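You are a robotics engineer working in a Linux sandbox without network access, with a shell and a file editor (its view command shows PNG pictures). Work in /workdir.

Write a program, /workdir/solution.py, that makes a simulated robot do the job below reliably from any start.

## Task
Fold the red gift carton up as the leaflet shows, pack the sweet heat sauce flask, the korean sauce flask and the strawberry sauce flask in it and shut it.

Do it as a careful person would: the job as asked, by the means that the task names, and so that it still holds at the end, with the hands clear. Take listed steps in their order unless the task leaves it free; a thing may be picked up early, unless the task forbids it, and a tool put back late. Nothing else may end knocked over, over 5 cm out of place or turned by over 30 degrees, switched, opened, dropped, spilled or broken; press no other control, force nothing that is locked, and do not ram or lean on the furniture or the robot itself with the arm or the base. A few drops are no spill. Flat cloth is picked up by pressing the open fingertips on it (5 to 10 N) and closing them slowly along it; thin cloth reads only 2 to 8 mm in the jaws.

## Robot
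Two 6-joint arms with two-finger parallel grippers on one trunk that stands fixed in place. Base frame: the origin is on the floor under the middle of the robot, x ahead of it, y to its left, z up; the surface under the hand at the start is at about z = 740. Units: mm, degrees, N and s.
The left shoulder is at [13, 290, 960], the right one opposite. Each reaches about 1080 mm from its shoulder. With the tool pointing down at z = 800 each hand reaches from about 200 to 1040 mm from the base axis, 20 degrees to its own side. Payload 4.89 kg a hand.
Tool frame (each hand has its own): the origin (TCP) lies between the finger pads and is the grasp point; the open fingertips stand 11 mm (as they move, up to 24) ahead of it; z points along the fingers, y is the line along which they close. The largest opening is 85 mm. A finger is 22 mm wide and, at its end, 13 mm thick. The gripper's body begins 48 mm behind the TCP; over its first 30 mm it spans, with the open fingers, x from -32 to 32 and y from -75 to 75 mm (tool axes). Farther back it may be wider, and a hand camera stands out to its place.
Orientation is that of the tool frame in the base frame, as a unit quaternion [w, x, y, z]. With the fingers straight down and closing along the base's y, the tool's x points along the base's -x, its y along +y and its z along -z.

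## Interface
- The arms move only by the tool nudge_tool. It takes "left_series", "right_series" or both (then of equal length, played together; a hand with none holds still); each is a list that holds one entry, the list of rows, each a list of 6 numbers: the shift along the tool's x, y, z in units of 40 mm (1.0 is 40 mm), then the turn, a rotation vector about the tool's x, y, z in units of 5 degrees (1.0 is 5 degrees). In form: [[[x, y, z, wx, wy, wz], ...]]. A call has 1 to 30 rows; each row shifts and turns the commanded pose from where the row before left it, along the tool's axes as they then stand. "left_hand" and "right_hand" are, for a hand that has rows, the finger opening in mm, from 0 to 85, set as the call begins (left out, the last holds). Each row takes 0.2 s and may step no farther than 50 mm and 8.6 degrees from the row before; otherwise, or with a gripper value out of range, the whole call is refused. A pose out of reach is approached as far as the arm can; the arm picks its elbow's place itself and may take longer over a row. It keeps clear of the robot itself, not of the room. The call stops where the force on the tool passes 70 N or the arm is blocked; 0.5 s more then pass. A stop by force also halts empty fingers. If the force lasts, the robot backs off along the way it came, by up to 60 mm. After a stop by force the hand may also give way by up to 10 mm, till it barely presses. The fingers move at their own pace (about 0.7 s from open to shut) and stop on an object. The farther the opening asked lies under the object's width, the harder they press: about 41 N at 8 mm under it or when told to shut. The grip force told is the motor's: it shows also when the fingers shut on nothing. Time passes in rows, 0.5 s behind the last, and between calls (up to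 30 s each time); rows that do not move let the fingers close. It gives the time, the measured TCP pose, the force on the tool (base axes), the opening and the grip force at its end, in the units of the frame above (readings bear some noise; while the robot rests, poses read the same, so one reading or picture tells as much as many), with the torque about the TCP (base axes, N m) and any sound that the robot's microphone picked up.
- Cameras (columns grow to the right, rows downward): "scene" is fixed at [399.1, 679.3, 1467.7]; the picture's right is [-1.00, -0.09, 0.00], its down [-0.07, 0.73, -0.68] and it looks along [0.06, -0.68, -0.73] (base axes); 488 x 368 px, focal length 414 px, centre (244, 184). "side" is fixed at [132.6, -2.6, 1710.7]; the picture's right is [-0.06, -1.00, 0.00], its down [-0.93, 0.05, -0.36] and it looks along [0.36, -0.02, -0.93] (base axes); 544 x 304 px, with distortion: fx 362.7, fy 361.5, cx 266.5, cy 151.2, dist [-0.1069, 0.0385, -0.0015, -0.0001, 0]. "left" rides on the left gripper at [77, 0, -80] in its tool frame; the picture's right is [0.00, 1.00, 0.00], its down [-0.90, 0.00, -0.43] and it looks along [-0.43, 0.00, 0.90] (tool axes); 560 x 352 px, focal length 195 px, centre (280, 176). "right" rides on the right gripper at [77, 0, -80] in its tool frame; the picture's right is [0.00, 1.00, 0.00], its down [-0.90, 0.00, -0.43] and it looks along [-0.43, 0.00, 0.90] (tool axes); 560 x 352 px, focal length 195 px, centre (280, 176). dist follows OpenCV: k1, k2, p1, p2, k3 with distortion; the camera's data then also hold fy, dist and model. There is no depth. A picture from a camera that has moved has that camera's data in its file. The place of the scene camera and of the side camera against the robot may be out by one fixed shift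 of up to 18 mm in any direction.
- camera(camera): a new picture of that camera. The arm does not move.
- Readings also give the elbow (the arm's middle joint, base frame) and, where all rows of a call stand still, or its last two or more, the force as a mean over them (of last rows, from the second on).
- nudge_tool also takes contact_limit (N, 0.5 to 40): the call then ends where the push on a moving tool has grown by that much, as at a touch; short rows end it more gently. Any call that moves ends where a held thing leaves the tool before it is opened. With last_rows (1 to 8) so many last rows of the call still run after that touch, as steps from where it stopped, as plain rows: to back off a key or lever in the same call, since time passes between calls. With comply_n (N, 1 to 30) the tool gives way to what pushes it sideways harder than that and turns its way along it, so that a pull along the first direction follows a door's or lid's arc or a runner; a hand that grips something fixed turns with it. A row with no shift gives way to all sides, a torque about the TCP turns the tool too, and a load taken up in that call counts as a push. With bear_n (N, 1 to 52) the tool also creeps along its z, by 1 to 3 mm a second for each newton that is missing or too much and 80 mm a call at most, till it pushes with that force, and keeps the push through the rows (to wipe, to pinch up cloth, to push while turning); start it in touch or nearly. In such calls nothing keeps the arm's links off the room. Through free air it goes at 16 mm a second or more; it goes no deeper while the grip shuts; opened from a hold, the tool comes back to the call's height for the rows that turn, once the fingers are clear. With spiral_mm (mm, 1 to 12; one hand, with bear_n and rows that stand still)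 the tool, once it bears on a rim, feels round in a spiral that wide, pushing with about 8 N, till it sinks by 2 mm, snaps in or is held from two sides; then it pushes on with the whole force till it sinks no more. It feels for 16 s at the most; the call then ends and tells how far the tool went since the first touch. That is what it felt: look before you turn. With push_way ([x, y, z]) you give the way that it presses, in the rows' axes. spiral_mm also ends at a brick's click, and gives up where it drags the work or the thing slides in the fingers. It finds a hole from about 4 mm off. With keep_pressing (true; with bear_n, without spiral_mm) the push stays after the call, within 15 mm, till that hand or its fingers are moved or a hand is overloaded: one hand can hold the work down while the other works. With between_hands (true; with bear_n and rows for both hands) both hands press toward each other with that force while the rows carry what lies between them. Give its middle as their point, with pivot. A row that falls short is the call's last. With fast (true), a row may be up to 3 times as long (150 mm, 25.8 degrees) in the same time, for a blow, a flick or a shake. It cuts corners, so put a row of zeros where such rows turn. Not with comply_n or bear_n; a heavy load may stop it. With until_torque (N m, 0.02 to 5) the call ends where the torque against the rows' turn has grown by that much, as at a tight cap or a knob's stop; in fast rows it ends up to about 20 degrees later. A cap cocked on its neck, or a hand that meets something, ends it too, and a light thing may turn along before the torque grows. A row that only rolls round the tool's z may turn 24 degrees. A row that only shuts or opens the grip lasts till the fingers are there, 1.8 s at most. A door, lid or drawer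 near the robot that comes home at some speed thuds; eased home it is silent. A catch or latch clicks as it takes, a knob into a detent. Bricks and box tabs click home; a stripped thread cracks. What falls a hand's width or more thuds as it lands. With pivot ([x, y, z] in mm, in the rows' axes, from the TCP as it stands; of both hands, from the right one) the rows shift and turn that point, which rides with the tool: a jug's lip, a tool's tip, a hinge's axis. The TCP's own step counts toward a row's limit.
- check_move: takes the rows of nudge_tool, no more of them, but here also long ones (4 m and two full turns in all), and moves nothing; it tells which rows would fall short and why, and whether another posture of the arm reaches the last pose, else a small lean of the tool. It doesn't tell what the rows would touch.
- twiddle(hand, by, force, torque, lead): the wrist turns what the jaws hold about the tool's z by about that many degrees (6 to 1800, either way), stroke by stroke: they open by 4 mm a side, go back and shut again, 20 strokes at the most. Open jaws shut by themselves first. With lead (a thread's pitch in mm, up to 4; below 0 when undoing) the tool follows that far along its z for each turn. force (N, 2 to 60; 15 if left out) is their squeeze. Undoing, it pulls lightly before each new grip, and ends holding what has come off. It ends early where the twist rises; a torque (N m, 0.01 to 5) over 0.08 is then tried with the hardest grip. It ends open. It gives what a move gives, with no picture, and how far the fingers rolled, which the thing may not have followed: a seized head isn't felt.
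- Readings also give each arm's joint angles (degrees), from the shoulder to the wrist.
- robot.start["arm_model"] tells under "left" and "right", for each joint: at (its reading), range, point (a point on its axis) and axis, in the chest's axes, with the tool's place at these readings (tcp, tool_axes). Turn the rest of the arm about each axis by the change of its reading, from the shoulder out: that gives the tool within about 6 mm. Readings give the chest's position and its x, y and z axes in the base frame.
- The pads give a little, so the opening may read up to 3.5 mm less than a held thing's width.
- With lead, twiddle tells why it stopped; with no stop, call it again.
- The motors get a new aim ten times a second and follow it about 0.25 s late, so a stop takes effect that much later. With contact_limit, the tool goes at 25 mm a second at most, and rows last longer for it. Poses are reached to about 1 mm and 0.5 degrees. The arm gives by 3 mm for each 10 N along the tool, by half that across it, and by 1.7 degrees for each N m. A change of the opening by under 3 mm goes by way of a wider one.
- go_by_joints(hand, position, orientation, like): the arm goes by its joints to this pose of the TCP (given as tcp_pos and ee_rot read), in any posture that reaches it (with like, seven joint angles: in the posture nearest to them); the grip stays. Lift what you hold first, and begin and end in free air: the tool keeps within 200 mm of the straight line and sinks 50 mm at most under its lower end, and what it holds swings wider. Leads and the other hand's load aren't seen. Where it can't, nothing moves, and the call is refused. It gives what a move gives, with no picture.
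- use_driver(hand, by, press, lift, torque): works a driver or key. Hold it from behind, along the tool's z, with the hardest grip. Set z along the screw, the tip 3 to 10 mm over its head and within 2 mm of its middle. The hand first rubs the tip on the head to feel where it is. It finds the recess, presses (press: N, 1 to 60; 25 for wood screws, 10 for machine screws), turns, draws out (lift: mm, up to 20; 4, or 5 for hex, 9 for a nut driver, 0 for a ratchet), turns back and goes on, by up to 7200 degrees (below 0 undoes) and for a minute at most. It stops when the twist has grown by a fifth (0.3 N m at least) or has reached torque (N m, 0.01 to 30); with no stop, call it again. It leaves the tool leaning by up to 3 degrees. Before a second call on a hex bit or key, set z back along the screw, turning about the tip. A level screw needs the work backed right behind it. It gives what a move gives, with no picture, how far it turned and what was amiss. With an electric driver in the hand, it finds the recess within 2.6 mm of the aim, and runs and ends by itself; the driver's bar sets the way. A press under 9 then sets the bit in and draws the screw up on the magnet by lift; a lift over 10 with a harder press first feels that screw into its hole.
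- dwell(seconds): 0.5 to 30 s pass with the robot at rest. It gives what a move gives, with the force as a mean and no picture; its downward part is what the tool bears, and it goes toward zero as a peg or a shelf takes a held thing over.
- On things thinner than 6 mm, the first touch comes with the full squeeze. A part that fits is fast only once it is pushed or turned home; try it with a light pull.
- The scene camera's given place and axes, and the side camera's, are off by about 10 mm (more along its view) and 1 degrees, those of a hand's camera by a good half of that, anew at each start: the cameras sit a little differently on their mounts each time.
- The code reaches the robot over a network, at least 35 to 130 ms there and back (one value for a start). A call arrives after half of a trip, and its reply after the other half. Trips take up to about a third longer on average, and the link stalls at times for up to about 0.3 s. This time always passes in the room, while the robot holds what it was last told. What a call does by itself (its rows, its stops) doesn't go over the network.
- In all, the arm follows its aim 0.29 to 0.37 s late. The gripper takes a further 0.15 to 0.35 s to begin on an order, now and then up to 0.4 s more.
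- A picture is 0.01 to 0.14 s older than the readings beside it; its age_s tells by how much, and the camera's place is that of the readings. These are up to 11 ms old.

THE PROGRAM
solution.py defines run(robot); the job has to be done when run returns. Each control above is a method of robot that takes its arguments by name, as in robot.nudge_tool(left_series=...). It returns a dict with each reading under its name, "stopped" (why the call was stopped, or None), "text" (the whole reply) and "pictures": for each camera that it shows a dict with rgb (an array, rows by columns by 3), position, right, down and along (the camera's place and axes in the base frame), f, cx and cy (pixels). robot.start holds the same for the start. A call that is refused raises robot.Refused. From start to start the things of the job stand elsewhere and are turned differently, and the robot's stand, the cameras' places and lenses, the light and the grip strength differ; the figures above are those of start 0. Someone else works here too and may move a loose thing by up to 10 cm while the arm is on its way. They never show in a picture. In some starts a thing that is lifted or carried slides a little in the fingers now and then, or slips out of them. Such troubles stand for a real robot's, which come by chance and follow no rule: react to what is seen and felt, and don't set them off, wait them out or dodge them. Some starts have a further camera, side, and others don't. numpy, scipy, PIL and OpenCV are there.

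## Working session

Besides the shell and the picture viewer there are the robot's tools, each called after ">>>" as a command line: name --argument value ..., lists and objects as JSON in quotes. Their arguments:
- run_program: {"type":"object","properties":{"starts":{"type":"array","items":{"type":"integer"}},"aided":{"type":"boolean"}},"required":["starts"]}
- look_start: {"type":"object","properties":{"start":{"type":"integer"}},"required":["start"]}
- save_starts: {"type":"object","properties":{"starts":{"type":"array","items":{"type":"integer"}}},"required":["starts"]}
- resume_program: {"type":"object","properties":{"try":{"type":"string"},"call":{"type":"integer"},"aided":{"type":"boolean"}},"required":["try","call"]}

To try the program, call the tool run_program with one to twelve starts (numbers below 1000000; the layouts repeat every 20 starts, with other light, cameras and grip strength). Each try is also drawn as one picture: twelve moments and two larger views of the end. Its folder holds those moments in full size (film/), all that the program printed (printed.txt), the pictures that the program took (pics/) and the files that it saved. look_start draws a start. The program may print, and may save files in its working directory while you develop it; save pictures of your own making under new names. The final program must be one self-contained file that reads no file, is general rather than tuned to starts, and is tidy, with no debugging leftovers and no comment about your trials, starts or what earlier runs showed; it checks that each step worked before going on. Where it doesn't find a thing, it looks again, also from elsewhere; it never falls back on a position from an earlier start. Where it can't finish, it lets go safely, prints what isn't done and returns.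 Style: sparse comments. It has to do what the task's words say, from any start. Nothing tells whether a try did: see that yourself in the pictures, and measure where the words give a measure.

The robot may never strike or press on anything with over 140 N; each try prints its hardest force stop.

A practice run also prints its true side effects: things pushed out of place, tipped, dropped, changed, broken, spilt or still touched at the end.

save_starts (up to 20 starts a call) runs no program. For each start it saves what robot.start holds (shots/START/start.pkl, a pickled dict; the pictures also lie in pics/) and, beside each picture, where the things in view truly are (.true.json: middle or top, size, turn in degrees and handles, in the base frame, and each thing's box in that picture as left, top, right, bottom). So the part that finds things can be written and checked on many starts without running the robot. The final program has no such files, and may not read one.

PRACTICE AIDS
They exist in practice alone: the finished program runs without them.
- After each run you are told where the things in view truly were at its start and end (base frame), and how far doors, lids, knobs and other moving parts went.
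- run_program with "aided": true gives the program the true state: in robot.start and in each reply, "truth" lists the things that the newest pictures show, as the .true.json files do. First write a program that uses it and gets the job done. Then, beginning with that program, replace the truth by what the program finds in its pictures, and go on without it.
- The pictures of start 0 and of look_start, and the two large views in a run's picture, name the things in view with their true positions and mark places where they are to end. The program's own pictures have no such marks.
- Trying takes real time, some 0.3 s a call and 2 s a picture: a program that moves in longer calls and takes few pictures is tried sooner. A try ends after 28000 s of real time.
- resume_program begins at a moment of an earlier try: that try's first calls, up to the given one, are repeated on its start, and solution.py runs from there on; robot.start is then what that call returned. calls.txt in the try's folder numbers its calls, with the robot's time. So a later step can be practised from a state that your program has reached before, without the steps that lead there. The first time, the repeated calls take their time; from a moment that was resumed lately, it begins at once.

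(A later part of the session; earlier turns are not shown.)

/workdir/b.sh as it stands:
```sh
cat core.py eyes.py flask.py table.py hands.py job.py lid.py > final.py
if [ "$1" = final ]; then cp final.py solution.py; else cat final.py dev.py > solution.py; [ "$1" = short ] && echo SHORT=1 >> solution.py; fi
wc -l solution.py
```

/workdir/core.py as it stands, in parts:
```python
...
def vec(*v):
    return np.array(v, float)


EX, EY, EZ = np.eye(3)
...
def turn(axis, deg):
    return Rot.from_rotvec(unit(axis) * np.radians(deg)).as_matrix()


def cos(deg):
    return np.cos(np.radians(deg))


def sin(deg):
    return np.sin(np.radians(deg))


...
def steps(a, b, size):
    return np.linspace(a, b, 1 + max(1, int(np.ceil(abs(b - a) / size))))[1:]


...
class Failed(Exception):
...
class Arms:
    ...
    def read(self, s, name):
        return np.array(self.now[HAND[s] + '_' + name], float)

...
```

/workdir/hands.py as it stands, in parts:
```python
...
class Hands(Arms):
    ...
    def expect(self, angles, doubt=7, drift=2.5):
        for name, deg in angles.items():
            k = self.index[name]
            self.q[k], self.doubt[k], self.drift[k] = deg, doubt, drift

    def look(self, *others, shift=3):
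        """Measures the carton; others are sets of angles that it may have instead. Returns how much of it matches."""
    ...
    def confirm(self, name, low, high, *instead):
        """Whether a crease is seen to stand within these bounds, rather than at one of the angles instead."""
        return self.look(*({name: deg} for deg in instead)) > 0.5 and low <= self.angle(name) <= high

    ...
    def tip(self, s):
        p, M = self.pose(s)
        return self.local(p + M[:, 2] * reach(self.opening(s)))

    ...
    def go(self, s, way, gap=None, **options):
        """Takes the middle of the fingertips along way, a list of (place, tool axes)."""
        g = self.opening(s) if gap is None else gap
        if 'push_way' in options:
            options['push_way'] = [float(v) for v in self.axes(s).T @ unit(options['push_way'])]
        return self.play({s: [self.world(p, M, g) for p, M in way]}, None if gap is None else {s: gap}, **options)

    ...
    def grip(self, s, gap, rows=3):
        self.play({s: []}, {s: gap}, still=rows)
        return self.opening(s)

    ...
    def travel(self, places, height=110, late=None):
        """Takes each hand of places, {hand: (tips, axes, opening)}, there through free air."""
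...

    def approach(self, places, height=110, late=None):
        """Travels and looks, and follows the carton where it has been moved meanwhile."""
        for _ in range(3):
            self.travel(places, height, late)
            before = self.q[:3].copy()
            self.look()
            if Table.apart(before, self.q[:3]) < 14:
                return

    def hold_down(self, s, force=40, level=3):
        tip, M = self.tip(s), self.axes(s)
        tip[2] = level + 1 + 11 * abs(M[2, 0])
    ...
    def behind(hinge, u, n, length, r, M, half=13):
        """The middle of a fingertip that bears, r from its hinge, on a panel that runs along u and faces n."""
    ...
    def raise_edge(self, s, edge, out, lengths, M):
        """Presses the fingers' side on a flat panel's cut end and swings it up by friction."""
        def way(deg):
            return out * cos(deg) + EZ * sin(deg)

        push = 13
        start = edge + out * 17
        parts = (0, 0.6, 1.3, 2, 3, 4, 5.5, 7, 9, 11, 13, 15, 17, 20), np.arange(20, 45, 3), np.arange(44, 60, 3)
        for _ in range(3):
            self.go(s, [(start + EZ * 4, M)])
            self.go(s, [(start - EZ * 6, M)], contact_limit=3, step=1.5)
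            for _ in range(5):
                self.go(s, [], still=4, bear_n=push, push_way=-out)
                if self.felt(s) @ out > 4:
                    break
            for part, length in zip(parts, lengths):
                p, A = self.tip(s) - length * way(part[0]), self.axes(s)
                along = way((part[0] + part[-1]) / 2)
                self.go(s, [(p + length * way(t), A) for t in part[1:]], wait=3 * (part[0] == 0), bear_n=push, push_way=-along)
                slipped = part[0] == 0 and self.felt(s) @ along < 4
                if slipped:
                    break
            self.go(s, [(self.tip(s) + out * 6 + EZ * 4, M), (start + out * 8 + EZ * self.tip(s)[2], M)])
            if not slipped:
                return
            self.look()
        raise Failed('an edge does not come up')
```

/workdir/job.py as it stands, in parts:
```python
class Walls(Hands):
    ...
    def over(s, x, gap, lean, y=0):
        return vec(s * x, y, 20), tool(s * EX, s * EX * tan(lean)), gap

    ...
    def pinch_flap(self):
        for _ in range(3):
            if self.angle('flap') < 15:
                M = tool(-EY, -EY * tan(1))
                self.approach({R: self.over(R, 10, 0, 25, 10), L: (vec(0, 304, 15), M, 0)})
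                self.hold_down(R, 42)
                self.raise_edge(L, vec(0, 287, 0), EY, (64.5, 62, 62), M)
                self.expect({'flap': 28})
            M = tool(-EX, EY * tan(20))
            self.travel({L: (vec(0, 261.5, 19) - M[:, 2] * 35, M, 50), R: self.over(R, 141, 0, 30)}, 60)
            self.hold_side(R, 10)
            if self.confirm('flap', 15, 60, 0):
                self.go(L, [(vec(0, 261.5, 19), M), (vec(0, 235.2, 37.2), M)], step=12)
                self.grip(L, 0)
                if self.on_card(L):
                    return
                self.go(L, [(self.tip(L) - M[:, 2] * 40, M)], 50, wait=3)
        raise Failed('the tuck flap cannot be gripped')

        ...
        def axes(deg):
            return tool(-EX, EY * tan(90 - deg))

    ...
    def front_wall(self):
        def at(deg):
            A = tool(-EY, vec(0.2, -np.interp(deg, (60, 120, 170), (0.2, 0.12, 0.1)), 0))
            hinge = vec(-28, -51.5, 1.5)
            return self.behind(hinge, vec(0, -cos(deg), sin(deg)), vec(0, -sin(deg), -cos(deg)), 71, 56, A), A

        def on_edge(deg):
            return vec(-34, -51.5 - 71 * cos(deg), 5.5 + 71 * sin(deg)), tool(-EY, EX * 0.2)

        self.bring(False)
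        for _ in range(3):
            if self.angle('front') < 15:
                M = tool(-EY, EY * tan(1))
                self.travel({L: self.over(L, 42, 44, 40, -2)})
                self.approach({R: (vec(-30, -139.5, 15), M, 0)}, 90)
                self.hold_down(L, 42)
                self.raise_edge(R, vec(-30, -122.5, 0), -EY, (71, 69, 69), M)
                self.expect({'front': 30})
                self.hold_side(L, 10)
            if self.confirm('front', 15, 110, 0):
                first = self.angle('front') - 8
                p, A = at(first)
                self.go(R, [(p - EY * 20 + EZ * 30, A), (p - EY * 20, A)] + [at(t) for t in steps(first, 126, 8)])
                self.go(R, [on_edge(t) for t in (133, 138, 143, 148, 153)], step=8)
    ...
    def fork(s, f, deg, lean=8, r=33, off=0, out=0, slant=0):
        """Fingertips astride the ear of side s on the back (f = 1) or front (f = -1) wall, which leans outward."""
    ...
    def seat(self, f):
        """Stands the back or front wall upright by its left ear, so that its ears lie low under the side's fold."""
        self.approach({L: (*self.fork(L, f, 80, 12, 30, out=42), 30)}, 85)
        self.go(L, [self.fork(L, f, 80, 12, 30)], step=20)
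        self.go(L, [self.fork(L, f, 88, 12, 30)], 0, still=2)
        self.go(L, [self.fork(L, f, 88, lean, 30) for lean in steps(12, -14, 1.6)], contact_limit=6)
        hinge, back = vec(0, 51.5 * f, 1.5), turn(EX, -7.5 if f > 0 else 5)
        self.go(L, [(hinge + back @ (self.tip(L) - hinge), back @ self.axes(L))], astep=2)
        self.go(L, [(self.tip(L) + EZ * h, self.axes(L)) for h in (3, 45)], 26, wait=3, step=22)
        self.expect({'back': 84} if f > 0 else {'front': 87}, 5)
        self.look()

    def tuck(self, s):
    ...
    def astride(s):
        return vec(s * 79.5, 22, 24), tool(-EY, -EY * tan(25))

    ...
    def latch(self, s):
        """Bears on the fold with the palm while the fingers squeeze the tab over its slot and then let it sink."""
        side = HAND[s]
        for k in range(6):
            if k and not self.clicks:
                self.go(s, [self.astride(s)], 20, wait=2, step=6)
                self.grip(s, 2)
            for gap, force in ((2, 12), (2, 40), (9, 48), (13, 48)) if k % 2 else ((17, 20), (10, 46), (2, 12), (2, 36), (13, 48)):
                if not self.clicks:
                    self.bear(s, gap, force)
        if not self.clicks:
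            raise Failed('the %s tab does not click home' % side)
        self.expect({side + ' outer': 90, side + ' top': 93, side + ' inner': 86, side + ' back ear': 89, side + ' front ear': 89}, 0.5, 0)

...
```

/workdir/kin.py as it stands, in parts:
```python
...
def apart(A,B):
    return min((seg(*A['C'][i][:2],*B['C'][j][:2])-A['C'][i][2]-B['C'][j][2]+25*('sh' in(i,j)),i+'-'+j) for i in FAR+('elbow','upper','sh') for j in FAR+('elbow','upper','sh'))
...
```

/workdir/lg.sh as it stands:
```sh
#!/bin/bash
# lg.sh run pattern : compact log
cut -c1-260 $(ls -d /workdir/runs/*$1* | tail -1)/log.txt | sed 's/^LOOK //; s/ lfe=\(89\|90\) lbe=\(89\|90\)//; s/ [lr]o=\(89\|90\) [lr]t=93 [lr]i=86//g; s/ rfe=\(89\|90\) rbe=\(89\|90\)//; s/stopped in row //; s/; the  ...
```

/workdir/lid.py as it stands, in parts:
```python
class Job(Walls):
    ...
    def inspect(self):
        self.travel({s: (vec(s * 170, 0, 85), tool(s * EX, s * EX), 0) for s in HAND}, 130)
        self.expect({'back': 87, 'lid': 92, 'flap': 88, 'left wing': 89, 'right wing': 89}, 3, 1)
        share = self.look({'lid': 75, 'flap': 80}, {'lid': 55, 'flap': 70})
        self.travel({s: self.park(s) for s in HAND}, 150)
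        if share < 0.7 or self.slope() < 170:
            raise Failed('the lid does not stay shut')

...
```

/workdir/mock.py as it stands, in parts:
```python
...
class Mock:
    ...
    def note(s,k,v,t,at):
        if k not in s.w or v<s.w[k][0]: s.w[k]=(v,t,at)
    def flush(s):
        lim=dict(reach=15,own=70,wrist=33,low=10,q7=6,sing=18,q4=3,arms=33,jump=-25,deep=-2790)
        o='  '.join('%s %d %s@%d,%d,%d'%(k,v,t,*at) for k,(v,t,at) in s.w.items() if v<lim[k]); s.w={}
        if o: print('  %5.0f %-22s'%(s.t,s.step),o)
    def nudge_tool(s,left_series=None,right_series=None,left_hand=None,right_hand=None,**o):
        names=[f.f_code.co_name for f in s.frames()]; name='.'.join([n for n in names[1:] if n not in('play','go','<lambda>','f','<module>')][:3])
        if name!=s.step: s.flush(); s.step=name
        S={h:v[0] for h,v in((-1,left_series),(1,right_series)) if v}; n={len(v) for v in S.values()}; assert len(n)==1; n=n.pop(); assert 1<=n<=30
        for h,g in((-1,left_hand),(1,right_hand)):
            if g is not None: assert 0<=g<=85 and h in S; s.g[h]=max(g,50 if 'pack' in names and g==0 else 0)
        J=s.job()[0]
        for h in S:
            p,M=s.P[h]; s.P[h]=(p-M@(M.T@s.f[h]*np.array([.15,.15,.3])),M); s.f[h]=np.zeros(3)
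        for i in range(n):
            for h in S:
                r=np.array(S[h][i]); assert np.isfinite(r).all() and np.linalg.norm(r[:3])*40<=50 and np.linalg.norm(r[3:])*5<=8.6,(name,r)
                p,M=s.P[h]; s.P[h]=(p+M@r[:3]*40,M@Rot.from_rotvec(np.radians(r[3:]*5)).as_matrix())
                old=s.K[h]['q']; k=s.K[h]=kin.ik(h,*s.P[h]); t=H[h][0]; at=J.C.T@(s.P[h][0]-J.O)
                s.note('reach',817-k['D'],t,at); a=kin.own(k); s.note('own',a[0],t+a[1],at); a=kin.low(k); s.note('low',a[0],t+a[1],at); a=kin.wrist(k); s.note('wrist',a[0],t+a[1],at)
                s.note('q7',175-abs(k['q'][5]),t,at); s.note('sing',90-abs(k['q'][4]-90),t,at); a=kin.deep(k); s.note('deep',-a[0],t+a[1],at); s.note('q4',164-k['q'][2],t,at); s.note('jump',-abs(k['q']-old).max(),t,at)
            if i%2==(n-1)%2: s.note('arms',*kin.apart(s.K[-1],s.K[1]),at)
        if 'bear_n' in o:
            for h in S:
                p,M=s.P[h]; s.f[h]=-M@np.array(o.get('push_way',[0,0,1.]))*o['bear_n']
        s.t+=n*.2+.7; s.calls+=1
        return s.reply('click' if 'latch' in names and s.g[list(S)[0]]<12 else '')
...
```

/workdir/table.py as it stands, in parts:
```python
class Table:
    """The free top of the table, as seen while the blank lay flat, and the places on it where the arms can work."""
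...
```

```bash
cd /workdir && ./lg.sh 048_start308 | awk '/^ ?raise_lid/{exit} 1' | grep -E "^[a-z]|STOP|TXT|seat|tuck|bear|latch|slide" | grep -v "^FLASK\|go [lr] \[-\?[23][0-9]" | sed 's/ other/ o/' | cut -c1-200 | tail -n +14
```

```text
 STOP 1 (left hand): the held thing left the tool
front_wall:870 p30 t197 0.92 [520.1 252.3 -86.9] moved 2 err [-0.3 0.2] 0.1 | fr=91 ba=81 li=-36(-40) lfe=-39 lbe=-37 rfe=-37 rbe=-33
ear:900 p32 t213 0.91 [520.8 251.1 -87.2] moved 2 err [0.9 -0.2] -0.2 | fr=90 ba=84 li=-36 lfe=-40 lbe=-38 rfe=-38 rbe=-35
ear:911 p34 t231 0.92 [520.9 253.5 -87.1] moved 2 err [-0.5 -0. ] -0.1 | fr=92 ba=80 li=-41 lfe=-41 lbe=77 rfe=-39 rbe=-37
ear:905 p36 t236 0.94 [520.7 253.7 -87.1] moved 0 err [-0.7 -0.2] -0.1 | fr=91 ba=80 li=-40 lfe=-39 lbe=78 rfe=-40 rbe=-38
 STOP 8 (left hand): the held thing left the tool
ear:911 p38 t255 0.93 [521.3 254.1 -87.3] moved 1 err [-0.2 -0.7] -0.3 | fr=82 ba=81 li=-43 lfe=72(76) lbe=77 rfe=-40 rbe=-36
ear:900 p40 t272 0.88 [522.4 252.6 -87.1] moved 2 err [1.4 0.3] -0.1 | fr=82 ba=80 li=-40 lfe=74 lbe=79 rfe=-40 rbe=-35
ear:911 p42 t288 0.93 [523.8 256.6 -87.6] moved 5 err [-0.6 -0.2] -0.6 | fr=80 ba=77 li=-42 lfe=77 lbe=77 rfe=-40 rbe=74
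ear:905 p44 t293 0.84 [523.5 255.2 -87.8] moved 2 err [0.8 -0.5] -0.8 | fr=80 ba=79 li=-42 lfe=79 lbe=78 rfe=-39 rbe=74
ear:911 p46 t307 0.95 [523.6 256.1 -87.7] moved 1 err [-0.2 -1.4] -0.7 | fr=80 ba=78 li=-43 lfe=79 lbe=76 rfe=79 rbe=74
outer_wall:945 p48 t314 0.75 [523.3 254.5 -87.5] moved 2 err [0.4 -0.7] -0.5 | fr=82 ba=77 li=-43 lfe=78 lbe=76 rfe=79 rbe=74
outer_wall:953 p50 t343 0.95 [526.4 257.8 -87.1] moved 5 err [-0.8 -0.5] -0.1 | fr=79 ba=77 li=-43 lfe=78 lbe=77 li=25 rfe=79 rbe=72
outer_wall:959 p52 t351 0.97 [526.7 258.9 -87.1] moved 1 err [-0.9 -0.2] -0.1 | fr=78 ba=75 li=-42 lfe=78 lbe=77 lo=39 li=22(27) rfe=78 rbe=70(74)
outer_wall:945 p54 t358 0.90 [528.1 258. -87.4] moved 2 err [0. 1.1] -0.4 | fr=77 ba=74 li=-42 lfe=78 lbe=76 lo=36 li=22(27) rfe=77 rbe=71
outer_wall:953 p56 t384 0.94 [529.7 257.3 -87.4] moved 2 err [-0.3 -0.2] -0.4 | fr=78 ba=74 li=-43 lfe=79 lbe=76 lo=36 li=23(27) rfe=77 rbe=71 ri=24
outer_wall:959 p58 t392 0.96 [529.1 256.7 -87.8] moved 2 err [0.2 -0.9] -0.8 | fr=79 ba=73 li=-43 lfe=78 lbe=76 lo=36 li=23(27) rfe=77 rbe=72 ro=40 ri=26
roll:974 p60 t395 0.91 [529.6 255.6 -87.5] moved 2 err [1.4 -0.4] -0.5 | fr=78 ba=73 li=-43 lfe=78 lbe=75 lo=36 li=23(27) rfe=77 rbe=72 ro=37 ri=24
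 seat:984 approach l [-85.9 40.7 92.9] F [-0.7 0.6 0.1] g 30.0
seat:984 p62 t405 0.88 [529.8 256.9 -87.4] moved 1 err [0.1 -0.2] -0.4 | fr=77 ba=72 li=-44 lfe=76 lbe=75 lo=36 li=23(27) ro=89 rt=10 ri=95
 seat:985 go l [-85.6 32.1 49.3] F [0.4 0.1 -0.8] g 30.0
 seat:986 go l [-80.8 30.7 48.9] F [-0.7 0.2 0.2] g 3.0
 seat:987 go l [-81.1 14. 39.1] F [0.1 0.1 -0.6] g 3.0
 seat:989 go l [-80.3 19.8 43.3] F [-0. -0.1 -0.1] g 3.0
 seat:990 go l [-81.2 18.5 87.4] F [0.7 -0.4 -0.9] g 26.0
seat:992 p64 t417 0.93 [527.8 255.6 -87.4] moved 2 err [-0.7 -2.2] -0.4 | fr=79 ba=85 li=-44 lfe=77 lbe=76 lo=36 li=22(26) ro=87 rt=9 ri=94
 seat:984 approach l [-83.3 -40.1 89.6] F [-0.9 -0.3 0. ] g 30.2
seat:984 p66 t419 0.87 [527.4 255.8 -87.1] moved 1 err [-1. -2.5] -0.1 | fr=79 ba=86 li=-45 lfe=77 lbe=77 lo=36 li=23(26) ro=87 rt=7(11) ri=94
 seat:985 go l [-85.4 -31. 51.9] F [-0. -0.2 -0.1] g 30.2
 seat:986 go l [-81. -31.9 49.9] F [0.1 0.3 0.7] g 3.3
 seat:987 go l [-81.1 -31.1 49.8] F [-0.5 -0.9 0.4] g 3.3
 seat:989 go l [-82.1 -35.2 51.2] F [0.1 -0.2 1. ] g 3.3
 seat:990 go l [-81. -34. 95.6] F [-0.7 -0.3 0.3] g 26.0
seat:992 p68 t427 0.80 [528.3 257.8 -87.4] moved 2 err [-0.9 -0.6] -0.4 | fr=75 ba=85 li=-42 lfe=77 lbe=78 lo=36 li=23(26) ro=85 rt=7(11) ri=94(98)
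 tuck:997 go r [61.9 -0.1 36.1] F [-0.2 -0.9 1. ] g 48.3 o [-3.3 -6.7 36.8]
 tuck:999 go r [68.4 0.1 34.9] F [-2. -1.7 1.1] g 35.8 o [-3.9 -4.8 36.8]
 STOP 2 (right hand): the held thing left the tool
 tuck:999 go r [73.7 -0.2 33.6] F [-2.5 0.6 -0.2] g 24.2 o [-3.9 -10.7 38.3]
 tuck:999 go r [77.7 0.3 33.5] F [-2.8 0.8 0.1] g 17.1 o [-3.3 -9.2 36.5]
 STOP 3 (right hand): the held thing left the tool
 tuck:1000 go r [78.7 20.4 27.1] F [-0.6 -4. 2.1] g 17.0 o [-1.6 -4.1 37.3]
 bear:1008 go r [78.6 21.8 15.8] F [2.5 -1.1 14.5] g 17.0 o [-1.9 -3.7 38.2]
 bear:1008 go r [80.4 22.2 15.1] F [11.1 -5.2 45.4] g 12.8 o [-2.5 -2.1 36.6]
 bear:1008 go r [82.2 22.2 15. ] F [4.5 0.2 12.5] g 9.7 o [-2.1 -3.6 38. ]
 bear:1008 go r [82. 22.3 14.9] F [12.3 -3.1 31.9] g 9.7 o [-2.8 -2.5 37. ]
 bear:1008 go r [79. 22.6 13.7] F [10.2 -4.2 44.1] g 14.5 o [-3.5 -2. 36.6]
 latch:1017 go r [79.5 21.8 15.5] F [1.3 6.2 6.7] g 20.2 o [-3.1 -3.6 38.4]
 latch:1018 grip r [81.9 21.5 15.1] F [4.6 5.9 7.8] g 9.5 o [-3. -3.6 38.6]
 bear:1008 go r [81.7 21.5 15.2] F [9. 4.8 11.8] g 9.1 o [-3.3 -3.3 38.2]
 bear:1008 go r [81.5 21.7 14.7] F [12.6 1. 34.3] g 9.1 o [-4. -2.3 37.2]
 bear:1008 go r [80.2 20.8 13.1] F [12.7 -1.4 46.3] g 11.1 o [-4.4 -1.9 36.3]
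 bear:1008 go r [79. 20.6 12.5] F [11.4 -1.4 47.9] g 13.4 o [-4.5 -1.6 36.5]
 latch:1017 go r [81.3 18.9 15.2] F [0.8 4.5 2.7] g 19.4 o [-3.2 -2.8 38. ]
 latch:1018 grip r [81.7 19.1 15.4] F [1.5 3.7 3.2] g 9.7 o [-3.9 -3.2 38.4]
 bear:1008 go r [80.5 18.5 13.9] F [3.3 0.3 14.9] g 16.5 o [-4.1 -2.6 37.6]
 TXT heard: click
 bear:1008 go r [80.4 18.9 13.1] F [10. -3.4 40.8] g 11.0 o [-4.5 -1.4 36.6]
 bear:1008 go r [81.6 18.7 13. ] F [7.6 -1.7 35.4] g 9.5 o [-4.5 -1.6 36.7]
roll:974 p70 t492 0.88 [532. 257.9 -86.8] moved 4 err [0.1 -0. ] 0.2 | fr=68 ba=84 li=-41 lfe=76 lbe=78 lo=34 li=24 ro=90 rt=93(85) ri=86(96)
 tuck:997 go l [-63.2 1.4 37.2] F [0.4 0.9 0.9] g 48.2 o [4.3 -0.6 34.9]
 tuck:999 go l [-67.5 0.6 33.6] F [1. 0. 0.5] g 36.7 o [4.1 0.6 34.9]
 STOP 2 (left hand): the held thing left the tool
 tuck:999 go l [-74. -0.4 33.2] F [4.6 -0.3 0. ] g 24.3 o [1.8 0.8 34.5]
 tuck:999 go l [-77.4 -0.4 33. ] F [6.1 1.1 1.1] g 17.7 o [0.8 1. 35. ]
 STOP 3 (left hand): the held thing left the tool
 tuck:1000 go l [-78.7 22. 25. ] F [3.9 -1.4 3.4] g 15.7 o [-1.9 6.2 33.6]
 bear:1008 go l [-79.3 22.3 13.7] F [2.8 -1. 11.2] g 17.5 o [-1.6 1.6 33.1]
 bear:1008 go l [-79.3 22.3 13.6] F [3.8 -2.3 19.7] g 17.8 o [-1.5 2. 33.5]
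 bear:1008 go l [-79.7 22. 12.9] F [1.7 -1.5 45.6] g 14.7 o [-2.2 3. 34. ]
 bear:1008 go l [-81.9 21.9 13.7] F [-4.7 0.2 12.8] g 9.9 o [-0.3 1. 35.8]
 TXT heard: click
 bear:1008 go l [-81.8 22.5 11.8] F [-4.6 -2.3 31.1] g 9.9 o [-0.8 1.7 35. ]
inner_walls:1054 p72 t531 0.93 [532.8 259.5 -87.6] moved 4 err [0.5 -0.2] 0.4 | fr=66 ba=84 li=-41(93)(91)
 slide:1037 go r [81.5 12.7 13. ] F [-2.5 4.4 15.6] g 8.9
 slide:1039 go r [79.5 11.7 12.9] F [-1.1 0.8 5.1] g 8.9
inner_walls:1057 p74 t540 0.95 [522.1 235.4 -87.9] moved 3 err [0.6 0.1] 0.1 | fr=66 ba=83 li=-41 lo=90 lt=93(87) li=86(93) ro=90 rt=93(87) ri=86(92)
stow:1100 p78 t562 0.89 [521. 235.8 -89. ] moved 4 err [0.2 -1. ] -1.0 | fr=66 ba=83 li=-41 lo=89 lt=93(87) li=86(93) ro=89 rt=93(87) ri=86(92)
stow:1100 p83 t594 0.93 [525.7 236.1 -89.3] moved 5 err [-0.2 -1.3] -1.3 | fr=67 ba=82 li=-41 lo=89 lt=93(87) li=86(93) ro=89 rt=93(87) ri=86(92)
stow:1100 p88 t625 0.91 [527.5 236.3 -89.4] moved 2 err [-0.4 -1.5] -1.4 | fr=67 ba=82 li=-40 lo=89 lt=93(87) li=86(93) ro=89 rt=93(87) ri=86(92)
```

```bash
cd /workdir && ./lg.sh 048_start308 | grep -B6 -A6 "STOP.*force" | sed 's/ other/ o/' | cut -c1-190; for r in 302 303 306; do echo == $r; ./lg.sh 048_start$r | grep -E "^ ?(back_wall|seat:98[79]|bear|latch|TXT)|^seat:992|^wing|^inspect|^shut|^flap" | grep -v "go [lr] \[-\?[23][0-9]" | sed 's/ other.*//; s/bear:[0-9]* go//' | cut -c1-150; done
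```

```text
 hold_side:782 travel l [-144.5 -2.7 21.7] F [-0.1 0.6 -0.7] g 44.1
 hold_side:784 go l [-139.2 0.6 19.8] F [0.2 -0.1 0. ] g 64.0
 hold_side:785 hold_down l [-139.1 0.6 9.9] F [-0.3 0.6 -0.4] g 64.0
 hold_side:785 hold_down l [-138.6 3.1 7.5] F [-2.1 -4.3 21.2] g 67.0
 hold_side:785 hold_down l [-138.9 3.3 6.8] F [-0.9 -5.3 35.6] g 68.9
front_wall:860 p28 t173 0.94 [518.2 251.1 -87. ] moved 7 err [0.8 -0.9] 0.0 | fr=27 ba=79 li=-36 lbe=-38 rbe=-36
 STOP 6 (right hand): the force on the tool passed its limit at 70 N (the readings are from after the stop); the commande
 front_wall:863 go r [-27.7 -144.3 3.1] F [1.8 -0.6 4.5] g 0.0 o [-1.1 -1.7 8.3]
 STOP 1 (left hand): the held thing left the tool
 front_wall:864 go l [-139.9 -2.2 7.6] F [-4.9 -0.7 19.6] g 67.0
 front_wall:864 go l [-139.6 -1.9 6.9] F [-3.6 -2.9 36. ] g 69.1
 front_wall:864 go r [-34.9 10.6 45.6] F [0.7 -6.9 13.5] g 0.0 o [-3.4 -1.1 35.4]
 front_wall:865 go r [-34.7 22.6 19.5] F [1.7 6.2 34.6] g 0.0 o [-3.7 -1.3 35.3]
== 302
 back_wall:824 go l [-0. -68.7 161.8] F [0.9 4.6 -2.7] g 2.6
 back_wall:825 go l [2.2 127.5 186.6] F [-1.4 -1.1 -0.8] g 3.3
 back_wall:826 go l [0. 127.2 149.1] F [0.8 0.1 0.7] g 25.9
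 back_wall:827 go l [0.8 123.3 148.7] F [0.5 1.5 2.8] g 2.8
 back_wall:830 go l [0.8 -1.9 134.6] F [-6.6 0.2 20.9] g 3.3
 back_wall:833 go l [1.3 -2.2 108. ] F [-8.3 2.8 40.7] g 3.3
 back_wall:834 go l [1.3 113.7 134.4] F [5.4 0.4 4.2] g 3.7
 back_wall:836 go l [-100.1 159.4 226.8] F [-0.6 0.5 -0.1] g 39.7
back_wall:838 p16 t104 0.84 [500.9 131.9 -65.7] moved 2 err [-0.8 0.3] -0.7 | ba=85 li=-39 lbe=-38 rbe=-43
 seat:987 go l [-81.9 15.6 40.9] F [-0.6 1.1 0.7] g 3.0
 seat:989 go l [-81.9 20.8 45.4] F [-0.9 -0.3 0. ] g 3.0
seat:992 p60 t401 0.86 [522.2 252.6 -85.1] moved 3 err [-0.6 0.2] -0.1 | fr=77 ba=84 li=-54 lfe=74 lbe=78 lo=37 li=18(25) ro=86 rt=11 ri=94(99)
 seat:987 go l [-81.9 -18.8 42.6] F [0.4 0.5 0.3] g 3.0
 seat:989 go l [-81.2 -23.9 45.1] F [0.4 0.4 0. ] g 3.0
seat:992 p64 t413 0.96 [521.8 254.8 -84.3] moved 3 err [-0.8 0.9] 0.7 | fr=86 ba=83 li=-54 lfe=74(81) lbe=79 lo=37 li=19(25) rfe=88 rbe=89 ro=83 rt=10
  r [78.2 21.2 13.8] F [-1.6 -1.2 12.1] g 17.8
  r [78.3 21.3 13.6] F [-2.3 -1.7 19.7] g 17.8
  r [79.8 21.7 13.7] F [6.2 -4.5 45. ] g 14.0
  r [81.8 21.3 13.4] F [4.3 -0.5 14.6] g 9.6
  r [81.7 21.4 13.4] F [9.7 -3.1 31.4] g 9.1
 TXT heard: click
  r [79.2 21.7 11.2] F [7.5 -4.4 43.6] g 13.6
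  r [81.6 21.8 11.2] F [9.9 -2.5 35.2] g 9.6
  l [-78.9 21. 13.9] F [4.5 -0.2 11.6] g 16.9
  l [-79. 21. 13.7] F [4.8 -1.2 19.9] g 16.9
  l [-80.2 21.1 13.3] F [2.1 -0.1 45.5] g 13.3
  l [-80.7 20.9 13.5] F [-2.6 0.8 12.9] g 9.4
  l [-80.7 21. 13.1] F [-2.3 -2.9 32.3] g 9.4
 TXT heard: click
  l [-79.8 20.2 10.5] F [-0.8 -2.2 43.9] g 13.1
wing:1185 p95 t685 0.83 [530.4 238.1 -88.4] moved 3 err [-0.1 0.4] -0.4 | fr=87 ba=85 li=6 rw=95
wing:1185 p99 t719 0.94 [528. 236.6 -87.7] moved 5 err [0.4 -0. ] 0.3 | fr=86 ba=87 li=2 lw=88(94) rw=94
flap:1214 p103 t744 0.97 [526.7 234.3 -88.8] moved 3 err [1.7 -1.4] -0.8 | fr=88 ba=82 li=11 fl=56 lw=93 rw=94
shut:1238 p107 t766 0.94 [529.1 235.7 -88.4] moved 1 err [0.3 0.1] -0.4 | fr=87 ba=85 li=7 fl=55 lw=93 rw=95
inspect:1251 p109 t789 0.85 [529.1 235.3 -87.9] moved 2 err [0.7 0.1] 0.1 | fr=85 ba=88 li=90 fl=88 lw=89(94) rw=89
== 303
 back_wall:824 go l [-0.2 -69.6 158.9] F [-1.2 2.9 -2.4] g 3.1
 back_wall:825 go l [0.3 130.2 187.5] F [-0.7 -1.3 -2.2] g 2.7
 back_wall:826 go l [-0.3 125.9 148.9] F [0.3 0.4 -1. ] g 26.1
 back_wall:827 go l [0.5 120.8 149.6] F [0.8 0.8 1.9] g 2.8
 back_wall:830 go l [0.5 -0.1 136.4] F [-2.4 1. 26.7] g 3.2
 back_wall:833 go l [0.9 -1.7 109. ] F [-6.4 2.8 40.8] g 3.2
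 back_wall:834 go l [0.3 114.3 136.2] F [2.4 0.8 3.4] g 3.2
 back_wall:836 go l [-99.3 159.1 226.2] F [-0.6 0.3 -0.5] g 40.1
back_wall:838 p16 t104 0.92 [487.2 185.4 -56.3] moved 2 err [-1.1 0.9] -0.3 | ba=83 li=-38 lbe=-38 rbe=-42
 seat:987 go l [-81.2 13.8 38.8] F [-0.3 0.1 -0.5] g 2.8
 seat:989 go l [-81.6 19.2 43.5] F [0.1 -0. -0.3] g 2.8
seat:992 p60 t397 0.92 [527.1 259.2 -87.8] moved 3 err [-0.2 0.1] 0.2 | fr=77 ba=86 li=-47 lfe=75 lbe=78 lo=35 li=24 ro=88 rt=12 ri=95
 seat:987 go l [-82.2 -18.2 43.7] F [0.2 -0.4 -0.8] g 3.5
 seat:989 go l [-82.3 -21.4 46.3] F [-0.4 -0.1 0.1] g 3.5
seat:992 p64 t408 0.93 [528. 261.9 -87.8] moved 3 err [-0.9 0.1] 0.2 | fr=86 ba=86 li=-49 lfe=75(78) lbe=80 lo=35 li=24 ro=85 rt=9 ri=94
  r [78.6 22.3 15.8] F [-0.2 -1.4 11.6] g 18.2
  r [78.4 22.7 15.4] F [0.3 -2. 19.8] g 18.2
  r [80.4 24. 14.2] F [13.3 -5.6 35.3] g 11.9
  r [81.8 24.3 13.9] F [9.2 1. 14.7] g 9.4
  r [81.7 24.5 13.9] F [13.9 -2.4 32. ] g 9.2
 TXT heard: click
  r [78.7 24.2 11.4] F [11.7 -3.4 43.7] g 13.8
  r [81.7 24.7 11.5] F [13.9 -1.4 35.1] g 9.8
  l [-79. 20.9 13.6] F [3.4 -1.4 10.9] g 17.5
  l [-79.1 20.8 13.5] F [5.6 -0.8 19.4] g 17.5
  l [-79.6 20.8 13.1] F [2.8 -3.1 45.2] g 13.6
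  l [-81.1 20.5 13.4] F [-4. -0.9 12.9] g 9.6
  l [-81.2 20.9 12.4] F [-2.7 -1.8 31.5] g 9.6
 TXT heard: click
  l [-80.2 20.5 10.4] F [-1.1 -3.7 44. ] g 12.6
wing:1185 p89 t648 0.94 [533. 235.2 -87.7] moved 1 err [-1.2 0.1] 0.3 | fr=87 ba=88 rw=94
wing:1185 p93 t682 0.87 [534.8 234.5 -88. ] moved 1 err [-0.5 1.8] -0.0 | fr=84 ba=89 lw=88(94) rw=95
flap:1214 p97 t703 0.96 [533.5 234.1 -88.8] moved 2 err [-0.2 -0.5] -0.8 | fr=86 ba=85 li=5 fl=57 lw=92 rw=95
shut:1238 p101 t723 0.88 [535.5 234.2 -88.9] moved 2 err [-0.2 1.5] -0.9 | fr=85 ba=85 li=4 fl=57 lw=92 rw=95
inspect:1251 p103 t744 0.86 [534.9 234.4 -88.1] moved 3 err [-0.4 -0.1] -0.1 | fr=85 ba=91 li=90 fl=88 lw=89(94) rw=89
== 306
 back_wall:824 go l [0.2 -68.7 162.1] F [-0.2 3.2 -1.5] g 3.2
 back_wall:825 go l [-0.5 130.2 187.8] F [-0.5 -2. -1.8] g 2.8
 back_wall:826 go l [-0.3 126.3 147.1] F [-1.8 1.1 1.8] g 26.3
 back_wall:827 go l [0.4 121. 149.1] F [-1.5 1. 2.2] g 2.8
 back_wall:830 go l [-0.3 -0. 136.2] F [-7.8 0.7 25.6] g 3.1
 back_wall:833 go l [0. -0.9 108.2] F [-8. 3.3 40.4] g 3.5
 back_wall:834 go l [0.2 112.8 137.8] F [-1.9 0.6 2.5] g 3.2
 back_wall:836 go l [-101.1 159.7 223.2] F [-0.4 1.1 0. ] g 39.7
back_wall:838 p24 t135 0.85 [457.8 313.9 -82.1] moved 3 err [-0.8 0.9] -0.1 | ba=83 li=-38 lbe=-37 rbe=-42
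 seat:987 go l [-83.1 13.4 38.9] F [-1.1 2.9 4.5] g 2.6
 seat:989 go l [-82.3 17.9 42.9] F [-0.2 0.5 -0.3] g 2.6
seat:992 p68 t428 0.89 [530.4 337.3 -90.5] moved 1 err [0.7 -0.6] 0.5 | fr=77 ba=86 li=-45 lfe=76 lbe=75 lo=37 li=19(26) ro=85 rt=12 ri=95(100)
 seat:987 go l [-81.7 -17.7 41.8] F [0.5 0.3 0.6] g 2.8
 seat:989 go l [-81.8 -22.5 46.1] F [-0.3 -0.3 -0.1] g 2.8
seat:992 p72 t440 0.92 [532.2 340. -91. ] moved 2 err [-1.1 1.2] 0.0 | fr=85 ba=86 li=-48 lfe=76 lbe=77 lo=35 li=20(26) ro=82 rt=13 ri=95(101)
  r [78.2 21.5 16. ] F [0.2 -1.4 10.5] g 16.7
  r [78.2 21.8 14.4] F [1.9 -2.8 18.9] g 17.6
  r [79.2 22.2 14.2] F [11.3 -5.1 45.9] g 15.2
  r [81.5 22.2 13.9] F [4.9 -0.6 18.1] g 10.8
  r [81.6 22.3 13.9] F [15.2 -3.2 31.4] g 9.4
 TXT heard: click
  r [78.7 22.5 11.5] F [12.4 -4.4 42.9] g 14.0
  r [81.4 22.9 11.5] F [15. -2.5 35.7] g 9.6
  l [-80. 21.8 14.4] F [4.3 -0.9 10.9] g 16.3
  l [-80.1 21.6 14.2] F [5.1 -1.3 19.7] g 16.3
  l [-79.7 21.4 13.5] F [5.3 -1.9 44.9] g 12.4
  l [-80.7 21.2 14.1] F [3.9 -0.9 13.7] g 10.0
 TXT heard: click
  l [-80.4 21.3 12. ] F [3.2 -1.3 31.1] g 10.0
wing:1185 p97 t663 0.75 [525.7 238.6 -89.5] moved 2 err [0.4 0.7] 0.5 tilt1 | fr=85 ba=88 rw=92
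wing:1185 p101 t696 0.95 [525.8 237.1 -88.2] moved 4 err [0.9 0.8] 0.8 | fr=85 ba=87 lw=89(95) rw=93
flap:1214 p105 t719 0.96 [526.3 235.8 -88.3] moved 1 err [2.2 0.2] -0.3 | fr=86 ba=83 li=7 fl=58 lw=94 rw=93
shut:1238 p109 t739 0.95 [527.6 238.9 -88.3] moved 2 err [-0.9 0.7] -0.3 | fr=85 ba=84 li=7 fl=55 lfe=89 lbe=88 lw=94 rw=92
inspect:1251 p111 t767 0.84 [527.6 240.1 -87.6] moved 3 err [-0. 0.6] 0.4 | fr=84 ba=89 li=91 fl=88 lfe=89 lbe=88 lw=89 rw=89(94)
```

```bash
cd /workdir && python3 - <<'E'
s=open('mock.py').read()
s=s.replace("lim=dict(reach=15,","lim=dict(tip=3,reach=15,")
s=s.replace("                s.note('q7',","                p,M=s.P[h]; g=s.g[h]; s.note('tip',p[2]-740+M[2,2]*(np.sqrt(57.5**2-(g/2-5.7)**2)-33.1)-11*abs(M[2,0])-(g/2+13)*abs(M[2,1]),t,at)\n                s.note('q7',")
open('mock.py','w').write(s)
E
python3 mock.py 18 2>&1 | cut -c1-170 | grep tip; grep -h "STOP.*force" runs/04[678]*/log.txt -A1 | cut -c1-130
```

```text
     20 back_wall.bring.bring  tip 0 l@-139,2,24
     47 back_wall.pinch_flap.raise_edge tip -6 l@0,303,18
     97 front_wall.bring.bring tip 0 l@-137,4,24
    118 front_wall.raise_edge  tip -6 r@-29,-139,18
    137 front_wall             tip -9 r@-23,-148,18
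    226 outer_walls.outer_wall.hold_down tip 0 r@35,0,27
    239 outer_walls.outer_wall.raise_edge tip -6 l@-246,0,17
    257 outer_walls.outer_wall.hold_down tip 0 l@-35,0,27
    271 outer_walls.outer_wall.raise_edge tip -6 r@246,0,17
    317 inner_walls.hold_down  tip 0 l@-35,0,27
    330 inner_walls.bear       tip 1 r@79,15,28  arms 11 knuck-knuck@79,15,28
    354 inner_walls.unpress    tip 2 l@-79,15,28
   STOP stopped in row 6 (right hand): the force on the tool passed its limit at 70 N (the readings are from after the stop); the 
  front_wall:842 go r [ -27.9 -141.8    3.2] F [ 0.7 -0.7  3.1] g 0.0 other [-0.7 -0.1  6.3]
--
   STOP stopped in row 6 (right hand): the force on the tool passed its limit at 70 N (the readings are from after the stop); the 
  front_wall:863 go r [ -27.7 -144.3    3.1] F [ 1.8 -0.6  4.5] g 0.0 other [-1.1 -1.7  8.3]
```

```bash
cd /workdir && grep -h LOOK runs/04[5678]*/log.txt | awk '{for(i=1;i<=NF;i++) if($i=="moved" && $(i+1)>13) print}' | cut -c1-150 | head -20; python3 - <<'E'
def sub(f,a,b):
    s=open(f).read(); assert s.count(a)==1,(f,a,s.count(a)); open(f,'w').write(s.replace(a,b))
sub('job.py','''            hinge = vec(-28, -51.5, 1.5)
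            return self.behind(hinge, vec(0, -cos(deg), sin(deg)), vec(0, -sin(deg), -cos(deg)), 71, 56, A), A
''','''            p = self.behind(vec(-28, -51.5, 1.5), vec(0, -cos(deg), sin(deg)), vec(0, -sin(deg), -cos(deg)), 71, 56, A)
            return p + A[:, 2] * min(0, p[2] - 10), A
''')
sub('job.py','''        self.approach({L: (*self.fork(L, f, 80, 12, 30, out=42), 30)}, 85)
        self.go(L, [self.fork(L, f, 80, 12, 30)], step=20)
        self.go(L, [self.fork(L, f, 88, 12, 30)], 0, still=2)
        self.go(L, [self.fork(L, f, 88, lean, 30) for lean in steps(12, -14, 1.6)], contact_limit=6)
        hinge, back = vec(0, 51.5 * f, 1.5), turn(EX, -7.5 if f > 0 else 5)
        self.go(L, [(hinge + back @ (self.tip(L) - hinge), back @ self.axes(L))], astep=2)
        self.go(L, [(self.tip(L) + EZ * h, self.axes(L)) for h in (3, 45)], 26, wait=3, step=22)
        self.expect({'back': 84} if f > 0 else {'front': 87}, 5)
        self.look()
''','''        name, hinge, back = 'back' if f > 0 else 'front', vec(0, 51.5 * f, 1.5), turn(EX, -7.5 if f > 0 else 5)
        for least in (81, 80, 78):
            self.approach({L: (*self.fork(L, f, 80, 12, 30, out=42), 30)}, 85)
            self.go(L, [self.fork(L, f, 80, 12, 30)], step=20)
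            self.go(L, [self.fork(L, f, 88, 12, 30)], 0, still=3)
            lean = 12
            for limit in (6, 8, 11):
                if lean > -3:
                    self.go(L, [self.fork(L, f, 88, t, 30) for t in steps(lean, -14, 1.6)], contact_limit=limit)
                    lean = np.degrees(np.arcsin(-f * self.axes(L)[1, 2]))
            self.go(L, [(hinge + back @ (self.tip(L) - hinge), back @ self.axes(L))], astep=2)
            self.go(L, [(self.tip(L) + EZ * h, self.axes(L)) for h in (3, 45)], 26, wait=3, step=22)
            self.expect({name: 85}, 5)
            if self.confirm(name, least, 100):
                return
        raise Failed('the %s wall does not stay upright' % name)
''')
sub('job.py','''                self.go(s, [self.astride(s)], 20, wait=2, step=6)
                self.grip(s, 2)
''','''                self.go(s, [self.astride(s)], 20, wait=2, step=6)
                self.go(s, [self.astride(s)], 2, still=3)
''')
sub('hands.py','''    def approach(self, places, height=110, late=None):
        """Travels and looks, and follows the carton where it has been moved meanwhile."""
''','''    def approach(self, places, height=110, late=None, restore=None):
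        """Travels and looks. Where the carton has been moved meanwhile, calls restore and follows it."""
''')
sub('hands.py','''            if Table.apart(before, self.q[:3]) < 14:
                return
''','''            if Table.apart(before, self.q[:3]) < 14:
                return
            if restore:
                restore()
''')
sub('job.py','''L: (vec(0, 304, 15), M, 0)})''','''L: (vec(0, 304, 15), M, 0)}, restore=partial(self.bring, True))''')
sub('job.py','''                self.travel({L: self.over(L, 42, 44, 40, -2)})
                self.approach({R: (vec(-30, -139.5, 15), M, 0)}, 90)
''','''                self.approach({L: self.over(L, 42, 44, 40, -2)}, restore=partial(self.bring, False))
                self.approach({R: (vec(-30, -139.5, 15), M, 0)}, 90)
''')
sub('hands.py','''            self.go(s, [(start - EZ * 6, M)], contact_limit=3, step=1.5)
''','''            for _ in range(3):
                if self.tip(s)[2] > 2:
                    self.go(s, [(start - EZ * 6, M)], contact_limit=3, step=1.5)
''')
sub('lid.py','share < 0.7 or','share < 0.73 or')
E
grep -h "raise_edge:6[78][23] go" runs/04[678]*/log.txt | grep -v "go [lr] \[ *-\?[0-9.]* *-\?[0-9.]* *[3-9]\.[0-9]* *\]" | awk -F'[][]' '{n=split($2,a," "); print a[3]}' | sort -n | uniq -c | tr '\n' ';' | tr -s ' '; echo; grep -h "seat:9\(66\|75\|87\) go" runs/04[678]*/log.txt | cut -c1-70
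```

```text
LOOK drag:744 p6 t23 0.95 [426.4 151.3 -31.1] moved 34 err [-0.3  1.3] -0.1 |
LOOK drag:744 p10 t35 0.97 [432.8 169.4 -60.4] moved 31 err [-0.8  1.4] -0.4 |
LOOK drag:744 p6 t22 0.95 [502.4 263.6 -18. ] moved 67 err [-0.5 -0.6] -0.0 |
LOOK drag:744 p10 t38 0.98 [490.  267.3 -50.4] moved 95 err [-0.2  0.2] 0.6 |
LOOK drag:744 p14 t51 0.97 [464.8 289.4 -72.7] moved 32 err [ 0.6 -0.4] 0.3 |
LOOK drag:744 p6 t25 0.98 [499.7 235.  -74.3] moved 43 err [ 0.9 -0.6] -0.3 |
LOOK drag:744 p6 t22 0.95 [436.3 192.  -75.7] moved 27 err [0.1 0.3] 0.3 |
LOOK drag:744 p10 t30 0.96 [430.9 189.6 -73.1] moved 15 err [-0.6 ] -0.1 |
LOOK drag:744 p8 t30 0.97 [511.5 321.5 -27.4] moved 82 err [-1.6 -0.3] -0.4 |
LOOK drag:744 p12 t47 0.95 [489.2 346.6 -60.8] moved 41 err [-1.  -0.4] 0.2 |
LOOK drag:744 p8 t36 0.96 [537.4 237.8 -82.9] moved 17 err [0.4 1.4] 0.1 |
LOOK shut:1208 p101 t768 0.77 [495.6 331.7 -63.7] moved 137 err [0.5 0.4] 0.3 | fr=87 ba=85(91) li=88(-5) fl=88(83) lfe=89 lbe=89 lw=89(85) lo=89 lt=9
LOOK drag:751 p8 t32 0.96 [652.4 223.6 -15.2] moved 26 err [0.3 0.7] -0.2 |
LOOK drag:751 p12 t50 0.97 [600.5 235.2 -56.6] moved 57 err [0.1 0.6] 0.4 |
LOOK drag:751 p16 t66 0.97 [560.2 250.4 -83. ] moved 14 err [-0.4  0.3] -0.0 |
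LOOK drag:762 p8 t33 0.96 [448.  304.8 -85.9] moved 17 err [0.2 0.] 0.1 |
 2 -0.3; 3 -0.2; 11 -0.1; 5 -0.; 2 0.; 6 0.1; 1 0.3; 1 2.1; 1 2.3; 1 2.5; 1 2.7; 3 2.8; 1 22.3; 2 23.; 1 23.1; 1 23.7; 1 24.2; 1 24.5; 1 24.7; 1 25.9; 1 26.2; 2 26.4; 1 26.5; 1 27.1; 1 27.2; 1 27.4; 1 46.; 1 46.2; 2 46.7; 1 49.4; 2 49.9; 1 50.; 1 50.4; 1 51.; 1 51.1; 2 51.2; 1 51.3; 2 51.5; 1 51.8; 1 55.8; 1 56.9; 1 57.; 1 58.2; 1 61.; 1 61.2; 1 61.3; 3 61.5; 1 61.6; 1 61.7; 1 62.3; 1 62.6; 1 63.2;
  seat:966 go l [-81.3  14.7  41.2] F [ 0.2 -0.3  0.5] g 2.7
  seat:966 go l [-81.2 -17.3  43.1] F [-0.8  0.5 -0.2] g 3.3
  seat:966 go l [-80.6  14.   40.4] F [0.6 0.3 1. ] g 2.8
  seat:966 go l [-80.7 -18.   42.9] F [ 0.4  0.5 -0.3] g 3.0
  seat:966 go l [-80.3  14.2  40. ] F [ 0.3  0.1 -0.4] g 2.7
  seat:966 go l [-81.  -17.2  42.9] F [ 0.4 -0.   0.6] g 2.8
  seat:966 go l [-80.9  15.4  40.2] F [-0.7  0.7  1.9] g 2.7
  seat:966 go l [-81.4 -17.   43.9] F [-0.4 -0.3  0. ] g 3.2
  seat:975 go l [-81.6  16.3  41.8] F [-0.7  0.1 -0.3] g 2.9
  seat:975 go l [-81.2 -15.4  41.6] F [ 0.4  0.4 -0.2] g 3.1
  seat:975 go l [-81.2  15.2  41.5] F [-0.8 -1.2  4.7] g 2.8
  seat:975 go l [-80.5 -16.4  42.1] F [-0.2  0.   0.2] g 3.1
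  seat:975 go l [-80.2  18.1  43. ] F [0.  0.5 0.2] g 3.5
  seat:975 go l [-80.9 -17.5  42.8] F [-0.  -0.1 -1.6] g 3.3
  seat:987 go l [-81.9  15.6  40.9] F [-0.6  1.1  0.7] g 3.0
  seat:987 go l [-81.9 -18.8  42.6] F [0.4 0.5 0.3] g 3.0
  seat:987 go l [-81.2  13.8  38.8] F [-0.3  0.1 -0.5] g 2.8
  seat:987 go l [-82.2 -18.2  43.7] F [ 0.2 -0.4 -0.8] g 3.5
  seat:987 go l [-83.1  13.4  38.9] F [-1.1  2.9  4.5] g 2.6 other [-0
  seat:987 go l [-81.7 -17.7  41.8] F [0.5 0.3 0.6] g 2.8
  seat:987 go l [-81.1  14.   39.1] F [ 0.1  0.1 -0.6] g 3.0
  seat:987 go l [-81.1 -31.1  49.8] F [-0.5 -0.9  0.4] g 3.3
```

```bash
cd /workdir && sed -i 's/if lean > -3:/if lean > 0:/' job.py && grep -h -A1 "raise_edge:68[2] go" runs/048*/log.txt | grep "raise_edge:683" | cut -c1-90 | head -20; ./b.sh; python3 mock.py 18 2>&1 | cut -c1-170 | grep -v "tip -\?[0-6] \|knuck"
```

```text
  raise_edge:683 go l [  0.9 305.9  -0. ] F [-1.  -0.7  3.4] g 0.0
  raise_edge:683 go r [ -28.7 -139.6   -0. ] F [-0.3 -1.   0.2] g 0.2 other [-0.8 -2.8  8.
  raise_edge:683 go l [-246.5    0.    -0. ] F [-0.8 -0.8  1.9] g 27.8 other [ 0.7 -0.8  5
  raise_edge:683 go r [246.6  -0.3   0.1] F [ 0.5 -0.9  0.1] g 28.2 other [-0.4 -1.2  6.1]
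  raise_edge:683 go l [  0.  303.8  -0.1] F [-1.3 -0.1  3.5] g 0.0 other [-0.6 -2.   3.3]
  raise_edge:683 go r [ -29.9 -138.1   -0.2] F [-0.3 -0.2 -1. ] g 0.0 other [-0.  -0.7  5.
  raise_edge:683 go l [-246.5    0.8    0. ] F [ 0.6 -1.5  2.9] g 28.0 other [ 1.1 -1.6  6
  raise_edge:683 go r [247.5   1.    0.1] F [-0.2  0.6 -0.6] g 27.8 other [ 0.9 -2.4  7.2]
  raise_edge:683 go l [  0.9 303.6  -0.1] F [ 0.8 -0.8  2.7] g 0.0
  raise_edge:683 go r [ -30.3 -138.3   -0.2] F [ 1.3 -0.3  3.2] g 0.0 other [ 1.5 -1.4  5.
  raise_edge:683 go l [-246.2    3.4   -0.1] F [ 1.1 -1.1  2.7] g 28.1 other [ 2.1 -0.8  5
  raise_edge:683 go r [246.4   0.8   0.1] F [ 0.  -0.1 -0.6] g 28.2 other [-0.7 -0.5  7. ]
  raise_edge:683 go l [ -1.7 304.8  -0.1] F [0.2 0.1 2.6] g 0.0 other [ 0.3 -1.   3.3]
  raise_edge:683 go r [ -29.7 -138.1    0.1] F [-0.8  0.6 -0.2] g 0.0 other [ 0.2 -0.1  5.
  raise_edge:683 go l [-247.6    1.    -0.3] F [-0.7 -2.   3.9] g 28.2 other [ 0.5 -1.6  3
  raise_edge:683 go r [246.3   1.9  -0.1] F [-0.  -0.1  1.6] g 27.8 other [ 0.1 -0.5  6.4]
1370 solution.py
start 18
   drag [575. 229. -63.] [544. 250. -86.]
   drag [544. 250. -86.] [568. 250. -86.]
    551 shut                   arms 30 box-box@-10,-25,106
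The carton is folded, packed and shut.
    559 shut.inspect.travel    arms 30 box-box@96,-15,117
  end 559 s 248 calls 105 pictures
```

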